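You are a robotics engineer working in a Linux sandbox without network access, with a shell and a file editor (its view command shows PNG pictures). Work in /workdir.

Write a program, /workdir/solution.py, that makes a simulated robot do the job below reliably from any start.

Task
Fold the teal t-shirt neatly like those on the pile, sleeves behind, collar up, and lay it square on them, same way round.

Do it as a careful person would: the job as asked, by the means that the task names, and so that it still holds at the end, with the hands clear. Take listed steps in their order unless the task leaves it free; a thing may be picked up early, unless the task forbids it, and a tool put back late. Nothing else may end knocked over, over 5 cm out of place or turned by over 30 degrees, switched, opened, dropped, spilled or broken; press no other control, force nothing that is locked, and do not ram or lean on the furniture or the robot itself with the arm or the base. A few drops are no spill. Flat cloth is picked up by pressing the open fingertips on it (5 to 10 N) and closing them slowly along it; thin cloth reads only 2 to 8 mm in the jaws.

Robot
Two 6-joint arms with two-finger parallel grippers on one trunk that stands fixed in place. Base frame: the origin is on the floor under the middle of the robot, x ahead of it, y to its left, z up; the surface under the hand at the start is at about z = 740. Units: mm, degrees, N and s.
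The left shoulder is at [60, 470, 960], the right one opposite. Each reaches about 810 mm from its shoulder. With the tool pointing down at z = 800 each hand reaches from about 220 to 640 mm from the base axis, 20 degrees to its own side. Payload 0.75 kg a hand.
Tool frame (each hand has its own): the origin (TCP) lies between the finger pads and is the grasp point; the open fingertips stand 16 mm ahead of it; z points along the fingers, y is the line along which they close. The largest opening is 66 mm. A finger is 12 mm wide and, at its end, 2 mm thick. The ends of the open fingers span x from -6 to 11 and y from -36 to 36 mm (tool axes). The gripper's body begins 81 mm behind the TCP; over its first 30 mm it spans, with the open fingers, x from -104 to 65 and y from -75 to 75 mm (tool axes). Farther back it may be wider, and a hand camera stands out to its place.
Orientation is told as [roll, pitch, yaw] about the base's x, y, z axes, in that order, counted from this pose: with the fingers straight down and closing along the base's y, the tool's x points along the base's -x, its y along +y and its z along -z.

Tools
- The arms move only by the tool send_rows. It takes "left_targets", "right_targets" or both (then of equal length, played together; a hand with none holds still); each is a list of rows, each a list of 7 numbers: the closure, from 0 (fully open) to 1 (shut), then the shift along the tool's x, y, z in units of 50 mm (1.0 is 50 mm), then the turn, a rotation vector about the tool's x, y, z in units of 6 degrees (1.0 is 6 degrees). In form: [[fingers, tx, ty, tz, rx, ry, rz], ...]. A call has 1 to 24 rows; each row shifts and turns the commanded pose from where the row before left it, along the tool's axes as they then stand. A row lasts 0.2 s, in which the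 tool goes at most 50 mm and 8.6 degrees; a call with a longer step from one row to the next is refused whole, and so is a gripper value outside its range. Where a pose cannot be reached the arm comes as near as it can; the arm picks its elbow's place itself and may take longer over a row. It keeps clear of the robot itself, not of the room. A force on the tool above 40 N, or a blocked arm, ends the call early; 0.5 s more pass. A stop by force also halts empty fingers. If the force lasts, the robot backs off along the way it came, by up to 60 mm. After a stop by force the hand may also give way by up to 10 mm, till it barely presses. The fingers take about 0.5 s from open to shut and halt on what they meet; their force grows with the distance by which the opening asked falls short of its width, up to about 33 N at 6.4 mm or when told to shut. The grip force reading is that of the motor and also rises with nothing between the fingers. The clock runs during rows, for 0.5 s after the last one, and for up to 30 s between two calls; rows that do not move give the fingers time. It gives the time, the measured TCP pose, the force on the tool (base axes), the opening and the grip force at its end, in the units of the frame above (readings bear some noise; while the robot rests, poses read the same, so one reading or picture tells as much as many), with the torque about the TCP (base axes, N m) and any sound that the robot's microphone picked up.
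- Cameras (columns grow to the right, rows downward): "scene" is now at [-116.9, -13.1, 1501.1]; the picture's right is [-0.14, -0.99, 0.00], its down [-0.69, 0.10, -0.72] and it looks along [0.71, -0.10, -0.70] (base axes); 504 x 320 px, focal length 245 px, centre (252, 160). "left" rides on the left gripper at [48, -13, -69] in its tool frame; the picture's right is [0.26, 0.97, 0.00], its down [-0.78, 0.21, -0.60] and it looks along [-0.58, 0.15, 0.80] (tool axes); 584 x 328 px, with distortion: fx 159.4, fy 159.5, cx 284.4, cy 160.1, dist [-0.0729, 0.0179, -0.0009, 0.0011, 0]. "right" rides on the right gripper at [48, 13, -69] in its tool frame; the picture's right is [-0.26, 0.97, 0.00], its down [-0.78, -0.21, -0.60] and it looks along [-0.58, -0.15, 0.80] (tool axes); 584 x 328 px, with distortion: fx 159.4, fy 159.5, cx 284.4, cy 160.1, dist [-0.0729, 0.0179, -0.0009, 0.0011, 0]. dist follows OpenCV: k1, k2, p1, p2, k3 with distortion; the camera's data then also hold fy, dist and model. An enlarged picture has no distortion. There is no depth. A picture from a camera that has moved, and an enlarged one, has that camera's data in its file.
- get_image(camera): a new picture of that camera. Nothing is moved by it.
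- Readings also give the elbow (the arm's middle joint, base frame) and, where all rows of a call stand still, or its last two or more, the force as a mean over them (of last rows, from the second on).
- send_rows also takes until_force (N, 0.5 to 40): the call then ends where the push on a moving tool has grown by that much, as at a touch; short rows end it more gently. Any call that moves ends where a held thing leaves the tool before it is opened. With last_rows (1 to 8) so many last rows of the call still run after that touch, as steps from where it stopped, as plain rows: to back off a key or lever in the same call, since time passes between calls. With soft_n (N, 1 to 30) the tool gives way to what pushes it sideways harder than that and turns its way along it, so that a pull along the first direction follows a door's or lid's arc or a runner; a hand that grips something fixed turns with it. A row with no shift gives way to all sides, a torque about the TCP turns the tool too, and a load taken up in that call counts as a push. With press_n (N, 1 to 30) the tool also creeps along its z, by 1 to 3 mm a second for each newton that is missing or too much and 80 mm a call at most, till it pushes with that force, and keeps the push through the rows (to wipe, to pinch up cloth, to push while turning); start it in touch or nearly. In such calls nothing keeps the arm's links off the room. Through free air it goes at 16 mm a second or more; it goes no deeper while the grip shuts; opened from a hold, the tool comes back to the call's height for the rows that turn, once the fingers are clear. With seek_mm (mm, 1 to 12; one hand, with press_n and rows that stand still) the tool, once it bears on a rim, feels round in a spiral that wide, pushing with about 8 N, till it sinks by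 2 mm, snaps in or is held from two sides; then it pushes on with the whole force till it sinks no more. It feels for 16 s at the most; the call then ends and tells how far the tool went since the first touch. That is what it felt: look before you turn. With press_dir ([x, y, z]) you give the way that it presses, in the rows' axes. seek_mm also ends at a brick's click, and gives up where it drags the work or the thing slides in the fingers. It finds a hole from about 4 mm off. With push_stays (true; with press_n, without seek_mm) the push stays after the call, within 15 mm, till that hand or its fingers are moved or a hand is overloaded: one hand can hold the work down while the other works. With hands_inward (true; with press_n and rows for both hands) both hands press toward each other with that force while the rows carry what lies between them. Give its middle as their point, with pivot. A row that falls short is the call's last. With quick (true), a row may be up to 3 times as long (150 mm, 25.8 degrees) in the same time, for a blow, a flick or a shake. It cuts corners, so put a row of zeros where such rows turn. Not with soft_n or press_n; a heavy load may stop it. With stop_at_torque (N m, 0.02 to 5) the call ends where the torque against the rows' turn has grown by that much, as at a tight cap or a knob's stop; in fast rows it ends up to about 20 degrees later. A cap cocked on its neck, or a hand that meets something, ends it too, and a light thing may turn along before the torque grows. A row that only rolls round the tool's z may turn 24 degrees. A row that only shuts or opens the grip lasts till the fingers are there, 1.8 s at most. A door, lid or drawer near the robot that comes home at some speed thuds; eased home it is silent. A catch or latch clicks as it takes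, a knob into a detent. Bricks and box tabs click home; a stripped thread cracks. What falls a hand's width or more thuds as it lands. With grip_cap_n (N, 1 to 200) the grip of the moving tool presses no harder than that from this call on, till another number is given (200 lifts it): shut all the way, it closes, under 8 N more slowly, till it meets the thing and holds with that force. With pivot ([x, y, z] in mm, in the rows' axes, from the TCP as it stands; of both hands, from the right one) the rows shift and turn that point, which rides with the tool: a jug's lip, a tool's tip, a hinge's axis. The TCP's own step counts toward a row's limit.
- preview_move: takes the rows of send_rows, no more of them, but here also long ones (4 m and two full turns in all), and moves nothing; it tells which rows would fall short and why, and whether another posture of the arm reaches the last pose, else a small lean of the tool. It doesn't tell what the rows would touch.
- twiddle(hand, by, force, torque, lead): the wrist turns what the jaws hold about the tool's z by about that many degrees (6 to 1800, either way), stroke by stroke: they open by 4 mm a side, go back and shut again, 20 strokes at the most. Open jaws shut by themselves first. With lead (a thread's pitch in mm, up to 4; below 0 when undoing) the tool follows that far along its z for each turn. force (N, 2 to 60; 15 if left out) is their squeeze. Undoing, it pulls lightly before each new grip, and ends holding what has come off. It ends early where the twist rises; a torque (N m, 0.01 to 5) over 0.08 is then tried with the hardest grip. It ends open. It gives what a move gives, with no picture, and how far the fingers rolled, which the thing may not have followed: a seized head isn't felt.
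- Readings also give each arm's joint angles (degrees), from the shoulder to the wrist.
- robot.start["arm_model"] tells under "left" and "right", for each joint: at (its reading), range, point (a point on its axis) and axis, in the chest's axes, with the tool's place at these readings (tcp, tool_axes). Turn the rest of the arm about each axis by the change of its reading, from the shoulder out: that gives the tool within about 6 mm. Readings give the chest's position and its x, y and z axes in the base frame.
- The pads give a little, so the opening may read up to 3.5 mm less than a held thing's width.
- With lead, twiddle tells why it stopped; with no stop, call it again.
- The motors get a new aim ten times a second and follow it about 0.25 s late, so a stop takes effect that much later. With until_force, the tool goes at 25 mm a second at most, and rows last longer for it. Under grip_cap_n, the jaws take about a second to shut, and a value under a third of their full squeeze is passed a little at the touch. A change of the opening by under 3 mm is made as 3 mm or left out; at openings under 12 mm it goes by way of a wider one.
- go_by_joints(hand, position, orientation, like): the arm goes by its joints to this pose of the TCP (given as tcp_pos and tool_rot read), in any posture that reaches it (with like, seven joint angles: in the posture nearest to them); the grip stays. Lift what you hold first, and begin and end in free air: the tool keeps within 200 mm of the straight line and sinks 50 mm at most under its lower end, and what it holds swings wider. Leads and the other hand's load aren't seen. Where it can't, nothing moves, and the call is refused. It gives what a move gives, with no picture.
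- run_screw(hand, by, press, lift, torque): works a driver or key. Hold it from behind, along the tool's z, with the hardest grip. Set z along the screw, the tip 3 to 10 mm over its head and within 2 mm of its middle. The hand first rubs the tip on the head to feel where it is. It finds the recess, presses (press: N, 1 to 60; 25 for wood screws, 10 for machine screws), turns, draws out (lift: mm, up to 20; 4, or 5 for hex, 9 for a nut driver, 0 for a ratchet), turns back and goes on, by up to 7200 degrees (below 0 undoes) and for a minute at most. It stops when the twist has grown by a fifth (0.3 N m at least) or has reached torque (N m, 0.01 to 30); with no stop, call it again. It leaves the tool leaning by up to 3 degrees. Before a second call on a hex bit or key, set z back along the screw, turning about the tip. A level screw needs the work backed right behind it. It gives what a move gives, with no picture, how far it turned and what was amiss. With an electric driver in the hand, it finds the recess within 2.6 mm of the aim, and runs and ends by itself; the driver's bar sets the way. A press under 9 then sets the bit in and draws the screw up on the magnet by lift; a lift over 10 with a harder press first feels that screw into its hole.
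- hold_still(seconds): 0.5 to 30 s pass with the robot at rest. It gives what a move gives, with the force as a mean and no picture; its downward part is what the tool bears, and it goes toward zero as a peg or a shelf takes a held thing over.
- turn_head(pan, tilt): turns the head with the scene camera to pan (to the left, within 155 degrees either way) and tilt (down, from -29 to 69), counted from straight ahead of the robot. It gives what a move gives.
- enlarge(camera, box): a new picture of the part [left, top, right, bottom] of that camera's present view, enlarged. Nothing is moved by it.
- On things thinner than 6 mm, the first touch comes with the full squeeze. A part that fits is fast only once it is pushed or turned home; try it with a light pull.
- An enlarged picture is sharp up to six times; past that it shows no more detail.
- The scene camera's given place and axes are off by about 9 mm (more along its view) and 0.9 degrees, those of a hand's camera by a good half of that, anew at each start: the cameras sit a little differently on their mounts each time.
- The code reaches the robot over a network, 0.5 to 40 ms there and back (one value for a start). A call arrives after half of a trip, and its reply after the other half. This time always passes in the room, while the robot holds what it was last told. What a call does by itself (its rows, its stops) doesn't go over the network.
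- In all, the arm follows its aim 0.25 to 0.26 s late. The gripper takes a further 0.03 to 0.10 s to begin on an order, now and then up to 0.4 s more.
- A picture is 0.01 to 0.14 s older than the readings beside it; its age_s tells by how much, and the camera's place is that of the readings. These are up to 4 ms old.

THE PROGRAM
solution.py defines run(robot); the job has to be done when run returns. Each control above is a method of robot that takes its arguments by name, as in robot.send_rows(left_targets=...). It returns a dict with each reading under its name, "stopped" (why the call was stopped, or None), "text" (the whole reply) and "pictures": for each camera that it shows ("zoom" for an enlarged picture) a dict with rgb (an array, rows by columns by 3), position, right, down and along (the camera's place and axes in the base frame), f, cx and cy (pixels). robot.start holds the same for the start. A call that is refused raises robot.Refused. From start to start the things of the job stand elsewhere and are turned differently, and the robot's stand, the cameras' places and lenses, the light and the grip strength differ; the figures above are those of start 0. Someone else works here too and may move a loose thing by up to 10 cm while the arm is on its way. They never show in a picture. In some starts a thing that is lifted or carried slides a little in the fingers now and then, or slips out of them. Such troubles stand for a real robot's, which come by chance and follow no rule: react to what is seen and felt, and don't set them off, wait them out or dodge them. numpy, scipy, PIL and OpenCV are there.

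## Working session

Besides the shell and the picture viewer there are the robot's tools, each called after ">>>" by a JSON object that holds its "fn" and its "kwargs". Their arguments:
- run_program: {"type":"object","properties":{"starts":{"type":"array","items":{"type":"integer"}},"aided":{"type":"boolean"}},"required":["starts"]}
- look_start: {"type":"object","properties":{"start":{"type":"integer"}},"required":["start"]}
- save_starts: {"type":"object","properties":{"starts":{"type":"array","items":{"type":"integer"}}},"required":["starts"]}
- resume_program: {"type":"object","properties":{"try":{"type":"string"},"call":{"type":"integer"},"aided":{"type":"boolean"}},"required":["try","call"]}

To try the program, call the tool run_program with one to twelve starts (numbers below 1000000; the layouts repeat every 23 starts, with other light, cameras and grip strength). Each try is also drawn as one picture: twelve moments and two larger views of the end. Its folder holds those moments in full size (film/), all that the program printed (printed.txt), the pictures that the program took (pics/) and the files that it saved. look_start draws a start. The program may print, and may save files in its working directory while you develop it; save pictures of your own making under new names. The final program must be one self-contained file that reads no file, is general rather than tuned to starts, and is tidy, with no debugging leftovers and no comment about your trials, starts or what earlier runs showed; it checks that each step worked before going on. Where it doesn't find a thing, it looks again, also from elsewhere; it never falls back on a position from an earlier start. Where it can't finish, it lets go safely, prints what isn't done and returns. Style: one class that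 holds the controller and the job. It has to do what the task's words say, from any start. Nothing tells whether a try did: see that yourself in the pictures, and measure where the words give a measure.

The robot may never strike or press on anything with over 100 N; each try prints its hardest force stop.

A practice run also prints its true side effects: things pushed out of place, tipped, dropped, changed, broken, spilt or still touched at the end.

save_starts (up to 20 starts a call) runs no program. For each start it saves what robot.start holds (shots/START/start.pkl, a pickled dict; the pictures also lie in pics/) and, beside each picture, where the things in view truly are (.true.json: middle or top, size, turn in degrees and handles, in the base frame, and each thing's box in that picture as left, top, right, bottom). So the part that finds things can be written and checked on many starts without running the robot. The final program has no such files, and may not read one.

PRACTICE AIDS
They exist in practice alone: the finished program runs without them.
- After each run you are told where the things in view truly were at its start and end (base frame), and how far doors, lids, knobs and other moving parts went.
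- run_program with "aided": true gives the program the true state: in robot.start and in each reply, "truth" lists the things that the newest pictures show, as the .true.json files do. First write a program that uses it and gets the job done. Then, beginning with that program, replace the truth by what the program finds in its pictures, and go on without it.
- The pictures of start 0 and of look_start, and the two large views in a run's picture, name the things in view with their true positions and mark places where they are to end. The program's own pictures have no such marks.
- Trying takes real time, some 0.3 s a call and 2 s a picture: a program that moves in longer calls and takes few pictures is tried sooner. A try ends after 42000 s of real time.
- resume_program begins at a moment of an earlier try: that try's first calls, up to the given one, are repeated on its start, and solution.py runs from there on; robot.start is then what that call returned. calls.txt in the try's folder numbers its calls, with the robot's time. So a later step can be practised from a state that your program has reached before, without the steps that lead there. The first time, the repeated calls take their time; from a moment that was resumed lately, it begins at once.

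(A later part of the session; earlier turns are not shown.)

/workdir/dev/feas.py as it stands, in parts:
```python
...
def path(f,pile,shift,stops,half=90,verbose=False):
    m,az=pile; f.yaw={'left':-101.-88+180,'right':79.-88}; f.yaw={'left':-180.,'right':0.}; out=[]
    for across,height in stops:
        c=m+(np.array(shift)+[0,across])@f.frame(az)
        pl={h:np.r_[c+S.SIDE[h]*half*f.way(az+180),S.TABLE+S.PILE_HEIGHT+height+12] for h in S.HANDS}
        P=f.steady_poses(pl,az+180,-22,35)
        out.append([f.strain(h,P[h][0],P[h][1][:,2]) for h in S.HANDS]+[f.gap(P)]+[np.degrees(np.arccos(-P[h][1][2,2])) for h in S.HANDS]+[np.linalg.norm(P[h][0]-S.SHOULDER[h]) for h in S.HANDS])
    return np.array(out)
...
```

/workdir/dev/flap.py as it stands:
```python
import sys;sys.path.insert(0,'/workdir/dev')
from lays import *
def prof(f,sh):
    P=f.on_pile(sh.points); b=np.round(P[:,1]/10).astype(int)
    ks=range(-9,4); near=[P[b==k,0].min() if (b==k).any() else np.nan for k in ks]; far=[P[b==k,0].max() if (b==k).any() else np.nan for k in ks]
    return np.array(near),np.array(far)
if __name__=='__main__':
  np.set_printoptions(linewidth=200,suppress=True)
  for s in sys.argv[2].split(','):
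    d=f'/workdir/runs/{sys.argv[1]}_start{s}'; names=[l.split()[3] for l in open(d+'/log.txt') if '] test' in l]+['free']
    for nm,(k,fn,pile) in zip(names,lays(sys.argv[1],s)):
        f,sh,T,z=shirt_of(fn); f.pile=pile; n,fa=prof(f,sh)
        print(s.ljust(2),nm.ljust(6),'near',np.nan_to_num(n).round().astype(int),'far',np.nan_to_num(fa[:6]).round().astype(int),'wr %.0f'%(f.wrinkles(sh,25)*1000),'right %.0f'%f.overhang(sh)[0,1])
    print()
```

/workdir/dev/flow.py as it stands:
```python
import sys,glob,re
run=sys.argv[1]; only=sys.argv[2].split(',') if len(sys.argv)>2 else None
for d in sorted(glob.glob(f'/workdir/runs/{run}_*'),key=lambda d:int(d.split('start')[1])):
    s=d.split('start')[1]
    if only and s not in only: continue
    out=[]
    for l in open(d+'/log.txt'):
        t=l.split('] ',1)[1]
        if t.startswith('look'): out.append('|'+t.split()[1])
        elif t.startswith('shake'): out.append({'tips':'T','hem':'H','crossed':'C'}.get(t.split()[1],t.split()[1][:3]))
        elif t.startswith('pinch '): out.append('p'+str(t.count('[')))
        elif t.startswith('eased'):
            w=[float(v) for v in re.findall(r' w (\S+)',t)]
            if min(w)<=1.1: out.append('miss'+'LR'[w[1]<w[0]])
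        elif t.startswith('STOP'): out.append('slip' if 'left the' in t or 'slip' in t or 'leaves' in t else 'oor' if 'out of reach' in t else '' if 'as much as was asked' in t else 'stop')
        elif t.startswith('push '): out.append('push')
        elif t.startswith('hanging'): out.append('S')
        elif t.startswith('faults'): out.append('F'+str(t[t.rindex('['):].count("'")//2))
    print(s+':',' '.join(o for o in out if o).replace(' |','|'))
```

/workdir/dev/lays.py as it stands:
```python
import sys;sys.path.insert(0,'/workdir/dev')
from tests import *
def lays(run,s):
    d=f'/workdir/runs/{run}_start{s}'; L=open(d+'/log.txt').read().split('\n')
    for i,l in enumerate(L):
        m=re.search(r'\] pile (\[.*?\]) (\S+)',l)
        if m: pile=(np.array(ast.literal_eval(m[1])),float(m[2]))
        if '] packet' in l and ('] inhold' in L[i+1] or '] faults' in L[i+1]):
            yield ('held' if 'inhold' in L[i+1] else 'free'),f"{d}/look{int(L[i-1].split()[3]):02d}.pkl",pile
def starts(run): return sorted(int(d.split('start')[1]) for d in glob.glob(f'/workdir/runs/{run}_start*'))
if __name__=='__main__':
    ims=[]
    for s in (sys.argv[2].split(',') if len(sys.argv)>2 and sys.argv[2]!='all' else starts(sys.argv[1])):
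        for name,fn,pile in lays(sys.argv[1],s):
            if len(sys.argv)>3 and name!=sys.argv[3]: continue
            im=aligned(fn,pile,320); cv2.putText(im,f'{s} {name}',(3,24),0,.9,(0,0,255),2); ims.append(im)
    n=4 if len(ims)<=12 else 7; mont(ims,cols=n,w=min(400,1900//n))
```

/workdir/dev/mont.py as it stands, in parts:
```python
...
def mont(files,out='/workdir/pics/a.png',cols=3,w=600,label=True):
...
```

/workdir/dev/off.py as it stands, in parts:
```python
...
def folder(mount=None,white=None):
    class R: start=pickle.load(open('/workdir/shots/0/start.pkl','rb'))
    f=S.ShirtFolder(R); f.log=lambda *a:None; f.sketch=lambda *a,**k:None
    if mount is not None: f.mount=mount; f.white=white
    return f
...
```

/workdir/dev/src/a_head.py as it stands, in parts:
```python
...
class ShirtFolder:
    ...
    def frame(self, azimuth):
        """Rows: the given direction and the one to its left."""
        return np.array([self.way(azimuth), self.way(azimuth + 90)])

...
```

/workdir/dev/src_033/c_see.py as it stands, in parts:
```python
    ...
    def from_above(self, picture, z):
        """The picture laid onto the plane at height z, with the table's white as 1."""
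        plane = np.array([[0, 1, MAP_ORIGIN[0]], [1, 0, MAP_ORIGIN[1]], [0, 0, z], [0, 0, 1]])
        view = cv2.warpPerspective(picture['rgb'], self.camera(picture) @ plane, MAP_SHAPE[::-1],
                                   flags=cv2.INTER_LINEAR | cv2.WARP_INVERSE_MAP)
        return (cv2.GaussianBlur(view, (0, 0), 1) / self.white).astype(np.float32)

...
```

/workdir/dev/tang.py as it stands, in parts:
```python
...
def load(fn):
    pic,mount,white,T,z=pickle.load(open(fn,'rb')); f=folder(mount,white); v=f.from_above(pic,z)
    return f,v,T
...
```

>>> {"fn": "run_program", "kwargs": {"starts": [0,1,3,4,5,6,8,9,10,13,15,16], "aided": true}}

```text
start 0: the program ran to its end; ended at 225 s after 158 calls; force stops 0; side effects: none; picture: runs/035_start0/film.png
truly, at the start (base frame, mm): teal crew t-shirt middle [446.0, 159.0, 768.0], its own corners (two of the hem, then the upper outer ends) [[381.0, 168.0, 742.0], [421.0, 85.0, 742.0], [455.0, 63.0, 741.0], [391.0, 234.0, 741.0]], the middle of its top edge [547.0, 152.0, 742.0], 21% lying open; folded red crew t-shirt middle [342.0, -359.0, 771.0], turned -90.0 degrees; folded blue crew t-shirt middle [353.0, -367.0, 750.0], turned -92.0 degrees
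truly, at the end (base frame, mm): teal crew t-shirt middle [351.0, -350.0, 792.0], its own corners (two of the hem, then the upper outer ends) [[463.0, -283.0, 773.0], [426.0, -341.0, 783.0], [372.0, -295.0, 783.0], [367.0, -389.0, 792.0]], the middle of its top edge [466.0, -350.0, 786.0], 28% lying open; folded red crew t-shirt middle [354.0, -357.0, 771.0], turned -88.0 degrees; folded blue crew t-shirt middle [366.0, -361.0, 750.0], turned -90.0 degrees

start 1: the program ran to its end; ended at 231 s after 157 calls; force stops 0; side effects: none; picture: runs/035_start1/film.png
truly, at the start (base frame, mm): teal crew t-shirt middle [426.0, 18.0, 768.0], its own corners (two of the hem, then the upper outer ends) [[361.0, 27.0, 742.0], [400.0, -55.0, 742.0], [434.0, -78.0, 741.0], [371.0, 94.0, 741.0]], the middle of its top edge [527.0, 10.0, 742.0], 20% lying open; folded red crew t-shirt middle [323.0, -269.0, 771.0], turned -105.0 degrees; folded blue crew t-shirt middle [330.0, -280.0, 750.0], turned -108.0 degrees
truly, at the end (base frame, mm): teal crew t-shirt middle [336.0, -266.0, 796.0], its own corners (two of the hem, then the upper outer ends) [[428.0, -269.0, 783.0], [406.0, -290.0, 787.0], [393.0, -227.0, 783.0], [344.0, -322.0, 802.0]], the middle of its top edge [448.0, -288.0, 781.0], 27% lying open

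start 3: the program ran to its end; ended at 229 s after 156 calls; force stops 0; side effects: none; picture: runs/035_start3/film.png
truly, at the start (base frame, mm): teal crew t-shirt middle [345.0, 20.0, 768.0], its own corners (two of the hem, then the upper outer ends) [[280.0, 32.0, 742.0], [317.0, -52.0, 742.0], [350.0, -76.0, 741.0], [293.0, 98.0, 741.0]], the middle of its top edge [446.0, 10.0, 742.0], 21% lying open; folded red crew t-shirt middle [407.0, -271.0, 771.0], turned -69.0 degrees; folded blue crew t-shirt middle [420.0, -273.0, 750.0], turned -72.0 degrees
truly, at the end (base frame, mm): teal crew t-shirt middle [413.0, -271.0, 793.0], its own corners (two of the hem, then the upper outer ends) [[504.0, -178.0, 783.0], [481.0, -254.0, 783.0], [405.0, -226.0, 783.0], [474.0, -274.0, 790.0]], the middle of its top edge [511.0, -224.0, 786.0], 29% lying open

start 4: the program ran to its end; ended at 244 s after 157 calls; force stops 0; side effects: none; picture: runs/035_start4/film.png
truly, at the start (base frame, mm): teal crew t-shirt middle [335.0, 49.0, 768.0], its own corners (two of the hem, then the upper outer ends) [[272.0, 66.0, 742.0], [301.0, -21.0, 742.0], [332.0, -48.0, 741.0], [290.0, 131.0, 741.0]], the middle of its top edge [435.0, 30.0, 742.0], 21% lying open; folded red crew t-shirt middle [453.0, -315.0, 771.0], turned -110.0 degrees; folded blue crew t-shirt middle [458.0, -323.0, 750.0], turned -113.0 degrees
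truly, at the end (base frame, mm): teal crew t-shirt middle [450.0, -333.0, 795.0], its own corners (two of the hem, then the upper outer ends) [[546.0, -346.0, 783.0], [525.0, -373.0, 785.0], [500.0, -300.0, 783.0], [475.0, -379.0, 800.0]], the middle of its top edge [559.0, -359.0, 787.0], 28% lying open; folded red crew t-shirt middle [454.0, -327.0, 771.0], turned -108.0 degrees

start 5: the program ran to its end; ended at 242 s after 160 calls; force stops 0; side effects: none; picture: runs/035_start5/film.png
truly, at the start (base frame, mm): teal crew t-shirt middle [416.0, 44.0, 768.0], its own corners (two of the hem, then the upper outer ends) [[351.0, 49.0, 742.0], [397.0, -31.0, 742.0], [432.0, -51.0, 741.0], [357.0, 116.0, 741.0]], the middle of its top edge [518.0, 44.0, 742.0], 21% lying open; folded red crew t-shirt middle [360.0, -413.0, 771.0], turned -90.0 degrees
truly, at the end (base frame, mm): teal crew t-shirt middle [372.0, -421.0, 793.0], its own corners (two of the hem, then the upper outer ends) [[473.0, -368.0, 783.0], [452.0, -427.0, 783.0], [366.0, -380.0, 782.0], [426.0, -457.0, 791.0]], the middle of its top edge [488.0, -412.0, 790.0], 28% lying open; folded red crew t-shirt middle [378.0, -416.0, 771.0], turned -81.0 degrees; folded blue crew t-shirt middle [391.0, -413.0, 750.0], turned -83.0 degrees
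Not done: the t-shirt is on the pile, but a part sticks out

start 6: the program ran to its end; ended at 265 s after 182 calls; force stops 0; side effects: none; picture: runs/035_start6/film.png
truly, at the start (base frame, mm): teal crew t-shirt middle [325.0, 105.0, 768.0], its own corners (two of the hem, then the upper outer ends) [[267.0, 136.0, 742.0], [277.0, 45.0, 742.0], [301.0, 11.0, 741.0], [299.0, 195.0, 741.0]], the middle of its top edge [419.0, 64.0, 742.0], 20% lying open; folded red crew t-shirt middle [446.0, -388.0, 771.0], turned -72.0 degrees; folded blue crew t-shirt middle [459.0, -388.0, 750.0], turned -74.0 degrees
truly, at the end (base frame, mm): teal crew t-shirt middle [446.0, -394.0, 793.0], its own corners (two of the hem, then the upper outer ends) [[518.0, -336.0, 783.0], [528.0, -378.0, 783.0], [442.0, -354.0, 783.0], [506.0, -400.0, 791.0]], the middle of its top edge [547.0, -331.0, 783.0], 29% lying open; folded red crew t-shirt middle [451.0, -384.0, 771.0], turned -59.0 degrees; folded blue crew t-shirt middle [443.0, -345.0, 750.0], turned -75.0 degrees

start 8: the program ran to its end; ended at 242 s after 158 calls; force stops 0; side effects: none; picture: runs/035_start8/film.png
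truly, at the start (base frame, mm): teal crew t-shirt middle [411.0, 115.0, 768.0], its own corners (two of the hem, then the upper outer ends) [[346.0, 117.0, 742.0], [395.0, 39.0, 742.0], [431.0, 20.0, 741.0], [349.0, 184.0, 741.0]], the middle of its top edge [513.0, 119.0, 742.0], 20% lying open; folded red crew t-shirt middle [430.0, -385.0, 771.0], turned -101.0 degrees; folded blue crew t-shirt middle [438.0, -399.0, 750.0], turned -104.0 degrees
truly, at the end (base frame, mm): teal crew t-shirt middle [424.0, -392.0, 792.0], its own corners (two of the hem, then the upper outer ends) [[495.0, -395.0, 786.0], [508.0, -415.0, 783.0], [467.0, -347.0, 783.0], [466.0, -436.0, 791.0]], the middle of its top edge [543.0, -386.0, 783.0], 29% lying open; folded red crew t-shirt middle [443.0, -388.0, 771.0], turned -87.0 degrees; folded blue crew t-shirt middle [451.0, -389.0, 750.0], turned -93.0 degrees
Not done: the t-shirt is on the pile, but its edges are off those of the pile
Not done: the t-shirt is on the pile, but it is wrinkled

start 9: the program ran to its end; ended at 223 s after 156 calls; force stops 0; side effects: none; picture: runs/035_start9/film.png
truly, at the start (base frame, mm): teal crew t-shirt middle [484.0, 153.0, 768.0], its own corners (two of the hem, then the upper outer ends) [[420.0, 167.0, 742.0], [452.0, 82.0, 742.0], [485.0, 56.0, 741.0], [436.0, 233.0, 741.0]], the middle of its top edge [585.0, 137.0, 742.0], 20% lying open; folded red crew t-shirt middle [391.0, -245.0, 771.0], turned -83.0 degrees; folded blue crew t-shirt middle [404.0, -248.0, 750.0], turned -86.0 degrees
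truly, at the end (base frame, mm): teal crew t-shirt middle [391.0, -239.0, 793.0], its own corners (two of the hem, then the upper outer ends) [[497.0, -187.0, 783.0], [471.0, -227.0, 783.0], [396.0, -181.0, 783.0], [419.0, -277.0, 792.0]], the middle of its top edge [507.0, -231.0, 786.0], 27% lying open
Not done: the t-shirt is on the pile, but a part sticks out
Not done: the t-shirt is on the pile, but it is wrinkled

start 10: the program ran to its end; ended at 263 s after 182 calls; force stops 0; side effects: none; picture: runs/035_start10/film.png
truly, at the start (base frame, mm): teal crew t-shirt middle [557.0, 186.0, 768.0], its own corners (two of the hem, then the upper outer ends) [[498.0, 214.0, 742.0], [511.0, 123.0, 742.0], [537.0, 91.0, 741.0], [527.0, 274.0, 741.0]], the middle of its top edge [652.0, 149.0, 742.0], 21% lying open; folded red crew t-shirt middle [542.0, -304.0, 771.0], turned -103.0 degrees; folded blue crew t-shirt middle [550.0, -317.0, 750.0], turned -105.0 degrees
truly, at the end (base frame, mm): teal crew t-shirt middle [536.0, -285.0, 797.0], its own corners (two of the hem, then the upper outer ends) [[631.0, -311.0, 783.0], [615.0, -315.0, 789.0], [570.0, -235.0, 782.0], [561.0, -335.0, 807.0]], the middle of its top edge [637.0, -331.0, 789.0], 26% lying open; yellow wide-footed mug middle [3.0, 737.0, 772.0], turned 30.0 degrees
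Not done: the t-shirt is on the pile, but it is wrinkled

start 13: the program ran to its end; ended at 256 s after 167 calls; force stops 0; side effects: none; picture: runs/035_start13/film.png
truly, at the start (base frame, mm): teal crew t-shirt middle [439.0, 66.0, 768.0], its own corners (two of the hem, then the upper outer ends) [[384.0, 102.0, 742.0], [385.0, 10.0, 742.0], [406.0, -25.0, 741.0], [422.0, 158.0, 741.0]], the middle of its top edge [528.0, 16.0, 742.0], 20% lying open; folded red crew t-shirt middle [450.0, -357.0, 771.0], turned -115.0 degrees
truly, at the end (base frame, mm): teal crew t-shirt middle [418.0, -344.0, 795.0], its own corners (two of the hem, then the upper outer ends) [[528.0, -329.0, 783.0], [485.0, -356.0, 792.0], [447.0, -297.0, 782.0], [444.0, -385.0, 795.0]], the middle of its top edge [537.0, -372.0, 784.0], 28% lying open; folded red crew t-shirt middle [431.0, -344.0, 771.0], turned -102.0 degrees; folded blue crew t-shirt middle [439.0, -348.0, 750.0], turned -105.0 degrees

start 15: the program ran to its end; ended at 230 s after 158 calls; force stops 0; side effects: none; picture: runs/035_start15/film.png
truly, at the start (base frame, mm): teal crew t-shirt middle [349.0, 147.0, 768.0], its own corners (two of the hem, then the upper outer ends) [[284.0, 142.0, 742.0], [340.0, 70.0, 742.0], [378.0, 54.0, 741.0], [280.0, 209.0, 741.0]], the middle of its top edge [450.0, 161.0, 742.0], 21% lying open; folded red crew t-shirt middle [420.0, -285.0, 771.0], turned -60.0 degrees; folded blue crew t-shirt middle [432.0, -290.0, 750.0], turned -63.0 degrees
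truly, at the end (base frame, mm): teal crew t-shirt middle [423.0, -274.0, 795.0], its own corners (two of the hem, then the upper outer ends) [[474.0, -186.0, 783.0], [498.0, -222.0, 783.0], [427.0, -206.0, 782.0], [448.0, -310.0, 805.0]], the middle of its top edge [525.0, -220.0, 778.0], 27% lying open
Not done: the t-shirt is on the pile, but it is wrinkled

start 16: the program ran to its end; ended at 250 s after 169 calls; force stops 0; side effects: none; picture: runs/035_start16/film.png
truly, at the start (base frame, mm): teal crew t-shirt middle [408.0, 39.0, 768.0], its own corners (two of the hem, then the upper outer ends) [[343.0, 39.0, 742.0], [395.0, -37.0, 742.0], [431.0, -55.0, 741.0], [343.0, 106.0, 741.0]], the middle of its top edge [510.0, 47.0, 742.0], 20% lying open; folded red crew t-shirt middle [383.0, -327.0, 771.0], turned -63.0 degrees; folded blue crew t-shirt middle [396.0, -332.0, 750.0], turned -65.0 degrees
truly, at the end (base frame, mm): teal crew t-shirt middle [382.0, -320.0, 793.0], its own corners (two of the hem, then the upper outer ends) [[411.0, -338.0, 792.0], [286.0, -307.0, 783.0], [402.0, -235.0, 783.0], [453.0, -320.0, 796.0]], the middle of its top edge [490.0, -248.0, 783.0], 29% lying open; folded red crew t-shirt middle [403.0, -316.0, 771.0], turned -51.0 degrees
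Not done: the t-shirt is on the pile, but its size is not that of the pile
Not done: the t-shirt is on the pile, but its edges are off those of the pile
Not done: the t-shirt is on the pile, but it is wrinkled
```

```bash
cd /workdir; python dev/flow.py 035; python dev/flap.py 035 0,1,3,4,5,6,8,9,10,13,15,16; python dev/tests.py 035 0,1,3,4,5,6 8/0
```

```text
0: |1 T p2|2 H p2|3 p2 oor|4 push|5 p2 S|6|7|8|9|10 F0 push|11
1: |1 T p2|2 H p2|3 p2 oor|4 push|5 p2 S|6|7|8|9|10 F0 push|11
3: |1 T p2|2 H p2|3 p2 oor|4 push|5 p2 S|6|7|8|9 oor|10 F0 push|11
4: |1 T p2|2 H p2|3 p2 oor|4 push|5 p2 S|6|7|8|9|10 F0 push|11
5: |1 T p2|2 H p2|3 p2 oor|4 push|5 p2 S|6|7|8|9|10 F1 push|11
6: |1 T p2|2 H p2|3 p2 oor|4 push|5 p2 S|6|7|8|9|10 F0 push|11 push|12 push|13
8: |1 T p2|2 H p2|3 p2 oor|4 push|5 p2 S|6|7|8|9|10 F2 push|11
9: |1 T p2|2 H p2|3 p2 oor|4 push|5 p2 oor S|6|7|8|9 oor|10 F2 push|11
10: |1 p1 missR|2 T p2|3 H p2|4 p2 oor|5 push|6 p2 S|7|8|9|10|11 F1 push|12 push|13
13: |1 T p2|2 H p2|3 p2 oor|4 push push|5 p2 S|6|7|8|9|10 F0 push|11
15: |1 T p2|2 H p2|3 p2 oor|4 push|5 p2 S|6|7|8|9 oor|10 F1 push|11
16: |1 T p2|2 H p2|3 p2 oor|4 push push|5 p2 S|6|7|8|9|10 F3 push|11
0  0/0    near [   0 -107 -122 -133 -135 -135 -135 -134 -105 -105 -105 -104 -104] far [  0 101 103 109 109  99] wr 23 right 12
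0  14/0   near [   0  -83 -105 -108 -110 -111 -112 -112 -109 -100 -100  -99  -99] far [  0 111 112 109 108 101] wr 22 right 12
0  8/-8   near [   0 -100 -105 -106 -106 -106 -105 -104  -98  -99  -99  -99  -99] far [  0 123 129 129 122 116] wr 20 right 13
0  8/0    near [   0 -107 -112 -115 -117 -117 -116 -111 -100 -100 -100 -100 -100] far [  0 113 117 115 114 112] wr 23 right 10
0  free   near [ -64 -109 -114 -115 -117 -117 -116 -111 -101 -101 -101 -100  -99] far [ 43 108 109 108 110 107] wr 20 right 8

1  0/0    near [   0  -89 -101 -102 -101 -103 -103  -99 -100 -101 -101 -102 -102] far [  0 121 122 118 114 115] wr 16 right 13
1  14/0   near [  13  -56  -94 -102 -103 -101  -99 -100 -101 -101 -102 -101 -101] far [122 123 120 117 114 115] wr 16 right 4
1  8/-8   near [   0  -36  -95  -99  -99  -97  -96  -97  -98  -99 -100 -100 -101] far [  0 130 131 129 124 120] wr 19 right 12
1  8/0    near [   0  -27  -96 -100 -102 -103 -105 -106 -106 -105 -106 -106 -104] far [  0 121 123 121 113 108] wr 17 right 16
1  free   near [   0  -87  -98 -101 -102 -104 -105 -105 -104 -104 -104 -104 -102] far [  0 115 116 114 110 108] wr 13 right 13

3  0/0    near [-104 -107 -108 -109 -110 -109 -103 -103 -103 -103 -102 -102 -102] far [ 39 105 104 103 107 106] wr 16 right 0
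3  14/0   near [ -96  -99 -100 -104 -107 -107 -100  -96  -97  -97  -96  -96  -97] far [ 91 103 105 107 113 115] wr 16 right 6
3  8/-8   near [ -91  -95  -98  -99 -101 -101 -101 -101 -101 -100 -100 -100 -100] far [-70 115 116 116 114 115] wr 16 right 6
3  8/0    near [-109 -113 -115 -118 -118 -109 -107 -108 -108 -108 -108 -107 -105] far [ 90  96  98 100 105 104] wr 16 right -1
3  free   near [-113 -116 -116 -118 -118 -111 -111 -111 -110 -109 -109 -108 -105] far [ 90  96  97  99 105 103] wr 13 right -4

4  0/0    near [-103 -104 -102 -101 -103 -103 -104 -105 -106 -106 -107 -108 -108] far [105 106 108 111 118 116] wr 18 right -15
4  14/0   near [ -68  -96 -104 -103  -99  -97 -104 -106 -108 -109 -110 -110 -110] far [ 93  96 100 108 108 101] wr 19 right -32
4  8/-8   near [ -53 -100 -100  -99  -98  -98 -101 -104 -105 -106 -107 -108 -108] far [109 109 109 109 116 114] wr 20 right -2
4  8/0    near [ -63 -102 -104 -105 -106 -107 -109 -109 -108 -108 -107 -108 -111] far [102 104 104 105 110 109] wr 15 right -4
4  free   near [ -93 -104 -105 -108 -108 -110 -111 -111 -110 -109 -107 -106 -108] far [104 105 104 109 110 101] wr 16 right -7

5  0/0    near [-113 -119 -122 -124 -122 -100 -103 -103 -103 -103 -104 -103 -105] far [ 93  97 106 106 100  98] wr 17 right -3
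5  14/0   near [-112 -122 -127 -133 -129 -105 -108 -114 -114 -108 -102  -99 -105] far [ 80  93 104 103  98  97] wr 17 right 1
5  8/-8   near [-104 -112 -115 -116 -117 -116 -103 -103 -103 -102 -101 -103 -105] far [100 105 113 116 108 103] wr 18 right -4
5  8/0    near [-110 -120 -125 -126 -126 -109 -101 -102 -102 -101 -100 -100 -104] far [ 96 106 118 121 113 108] wr 22 right -5
5  free   near [-114 -122 -125 -126 -126 -106 -104 -104 -104 -104 -103 -103 -104] far [ 96 106 118 120 112 107] wr 20 right -6

6  0/0    near [-106 -130 -133 -133 -124 -108 -111 -113 -113 -114 -114 -113 -112] far [ 84  91  95 104 102  96] wr 27 right 2
6  14/0   near [-111 -116 -121 -122 -121 -112 -112 -112 -113 -114 -114 -114 -116] far [ 86  88  92 101 101  94] wr 20 right -2
6  8/-8   near [-108 -112 -113 -116 -117 -107 -109 -109 -110 -110 -110 -115 -117] far [ 99 100 101 105 107 102] wr 17 right -1
6  8/0    near [ -99 -103 -105 -107 -100  -95  -96 -101 -103 -104 -105 -110 -118] far [ 84  89  94 103 102  96] wr 19 right -11
6  free   near [ -99 -103 -105 -108 -103  -94  -94  -98 -100 -101 -102 -107 -114] far [ 86  91  96 104 101  96] wr 16 right -11

8  0/0    near [-141 -141 -137 -123 -125 -125 -125 -124 -123 -122 -121 -120 -120] far [82 84 88 95 93 89] wr 20 right -10
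8  14/0   near [-133 -135 -135 -133 -125 -123 -124 -122 -122 -121 -121 -120 -120] far [78 81 89 97 94 90] wr 20 right -20
8  8/-8   near [ -78 -122 -122 -120 -118 -117 -117 -117 -117 -117 -117 -116 -120] far [88 88 91 99 97 92] wr 24 right -14
8  8/0    near [ -71 -112 -133 -136 -136 -137 -136 -118 -118 -118 -118 -118 -122] far [83 85 96 96 90 88] wr 26 right -13
8  free   near [ -76 -116 -135 -136 -136 -137 -136 -118 -118 -118 -118 -118 -125] far [83 85 93 96 90 87] wr 30 right -12

9  0/0    near [   0    0  -98 -105 -105 -105 -107 -110 -111 -104 -103 -103 -102] far [  0  66 112 112 114 115] wr 21 right 18
9  14/0   near [   0  -95 -106 -107 -108 -109 -110 -101 -101 -101 -100 -100  -99] far [  0 104 107 106 103 105] wr 27 right 14
9  8/-8   near [  0   0 -92 -94 -94 -94 -97 -98 -99 -99 -99 -99 -99] far [  0   0 122 132 133 130] wr 28 right 20
9  8/0    near [   0  -94 -102 -112 -116 -120 -122 -111 -104 -104 -103 -102 -101] far [  0  19 106 107 110 113] wr 23 right 13
9  free   near [   0  -96 -104 -113 -116 -120 -122 -111 -104 -103 -102 -101  -99] far [  0  37 105 107 111 113] wr 23 right 12

10 0/0    near [   0  -86 -110 -117 -117 -118 -120 -120 -107 -108 -109 -110 -112] far [  0  99 102 105 105  95] wr 32 right 10
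10 14/0   near [   0  -65  -99 -101 -103 -104 -103 -104 -105 -107 -108 -113 -114] far [  0  96 114 116 116 121] wr 39 right 17
10 8/-8   near [   0  -99 -106 -110 -111 -112 -112 -112 -109 -110 -111 -115 -117] far [  0 -18 105 118 123 125] wr 35 right 18
10 8/0    near [   0  -89 -108 -110 -111 -111 -110 -108 -110 -112 -112 -114 -115] far [  0  88 106 115 122 121] wr 21 right 17
10 free   near [   0 -107 -114 -115 -114 -113 -112 -113 -116 -117 -117 -115 -114] far [  0  83 100 108 115 114] wr 21 right 14

13 0/0    near [-104 -111 -114 -116 -116 -114 -101 -101 -101 -101 -101 -101 -102] far [ 97  99 100 107 105  96] wr 21 right -9
13 14/0   near [ -59  -93 -108 -110 -109 -108 -108  -97  -99 -100 -101 -102 -102] far [ 99 101 101 107 109 103] wr 24 right -9
13 8/-8   near [ -60 -100 -105 -106 -107 -109 -103  -89  -92  -93  -95  -97  -99] far [ 97 104 105 109 109  98] wr 21 right 3
13 8/0    near [ -60  -99 -115 -116 -115 -115 -114 -113 -113 -113 -113 -112 -112] far [ 87  98 103 109 114 105] wr 21 right 4
13 free   near [ -69 -101 -116 -117 -116 -115 -114 -114 -114 -114 -114 -113 -112] far [ 90  99 106 112 116 105] wr 21 right 3

15 0/0    near [   0  -51 -103 -105 -106 -106 -106 -109 -110 -103 -104 -104 -105] far [  0 125 126 126 128 120] wr 26 right 16
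15 14/0   near [   0  -83  -90  -91  -90  -90  -92  -93  -94  -95  -96  -98 -100] far [  0 129 131 129 127 124] wr 29 right 14
15 8/-8   near [   0  -83  -94  -95  -95  -96  -98  -99 -100 -100 -101 -102 -103] far [  0 128 134 135 136 134] wr 23 right 15
15 8/0    near [   0    0  -87  -94  -95  -98 -101 -102 -103 -103 -104 -105 -105] far [  0   0 128 129 129 129] wr 28 right 20
15 free   near [   0  -62  -90  -94  -96 -100 -102 -104 -104 -104 -103 -104 -104] far [  0 107 124 126 126 130] wr 22 right 16

16 0/0    near [   0    5  -91  -96 -101 -105 -109 -111 -103  -93  -96  -99 -101] far [  0 101 103 107 109 102] wr 24 right 11
16 14/0   near [   0  -71  -78  -82  -85  -87  -87  -87  -89  -93  -96  -99 -101] far [  0 108 117 119 120 125] wr 25 right 18
16 8/-8   near [  0  25 -73 -85 -87 -87 -86 -88 -91 -94 -96 -98 -99] far [  0 118 125 131 132 129] wr 30 right 14
16 8/0    near [   0    0 -133 -139 -140 -142 -142 -143 -145 -146 -147 -147 -147] far [  0   0  90 123 127 131] wr 29 right 22
16 free   near [   0    0 -137 -139 -140 -142 -142 -143 -145 -146 -147 -147 -146] far [  0   0 115 122 128 131] wr 26 right 21
```

View /workdir/pics/a.png

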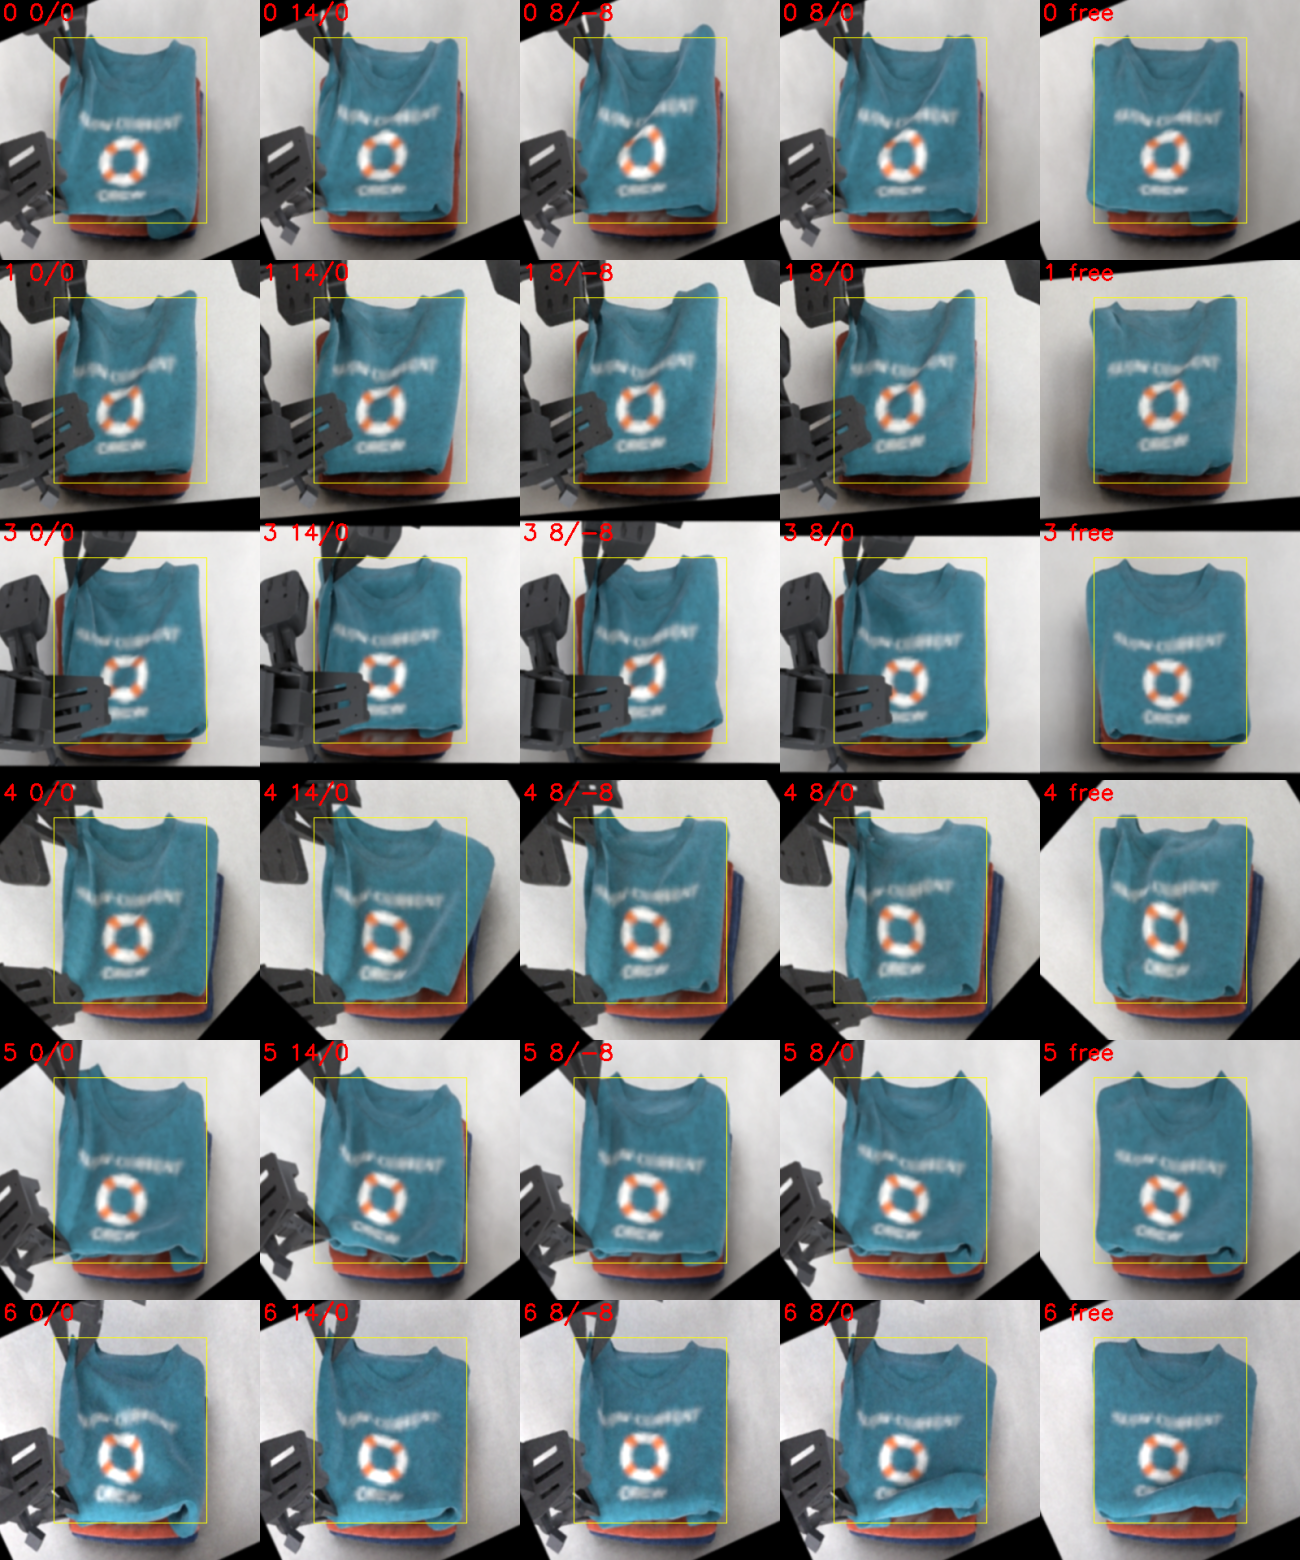

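```bash
cd /workdir && python dev/tests.py 035 8,9,10,13,15,16 8/0 && cp pics/a.png pics/b.png; cat > dev/top.py <<'E'
import sys;sys.path.insert(0,'/workdir/dev')
from lays import *
def tops(run,s,n=300,z=794):
    shots,pile=pickle.load(open(f'/workdir/runs/{run}_start{s}/top.pkl','rb')); out=[]
    for pic in shots:
        f=folder(np.zeros(6),np.percentile(pic['rgb'].reshape(-1,3),90,axis=0)); v=f.from_above(pic,z); F=f.frame(pile[1])
        M=np.array([[-F[1,1],-F[0,1],0],[-F[1,0],-F[0,0],0]]); c=(pile[0]-S.MAP_ORIGIN)[::-1]; M[:,2]=c-M[:,:2]@[n/2,n/2]
        im=cv2.warpAffine(np.clip(v*300,0,255).astype(np.uint8)[:,:,::-1],M,(n,n),flags=cv2.WARP_INVERSE_MAP|cv2.INTER_LINEAR)
        cv2.putText(im,str(s),(3,24),0,.9,(0,0,255),2); cv2.line(im,(8,40),(8,55),(0,0,255),3); out.append(im)
    return out
if __name__=='__main__':
    ims=[im for s in starts(sys.argv[1]) if os.path.exists(f'/workdir/runs/{sys.argv[1]}_start{s}/top.pkl') for im in tops(sys.argv[1],s)]
    mont(ims,cols=6,w=320)
E
python dev/top.py 035
```

```text
(no output)
```

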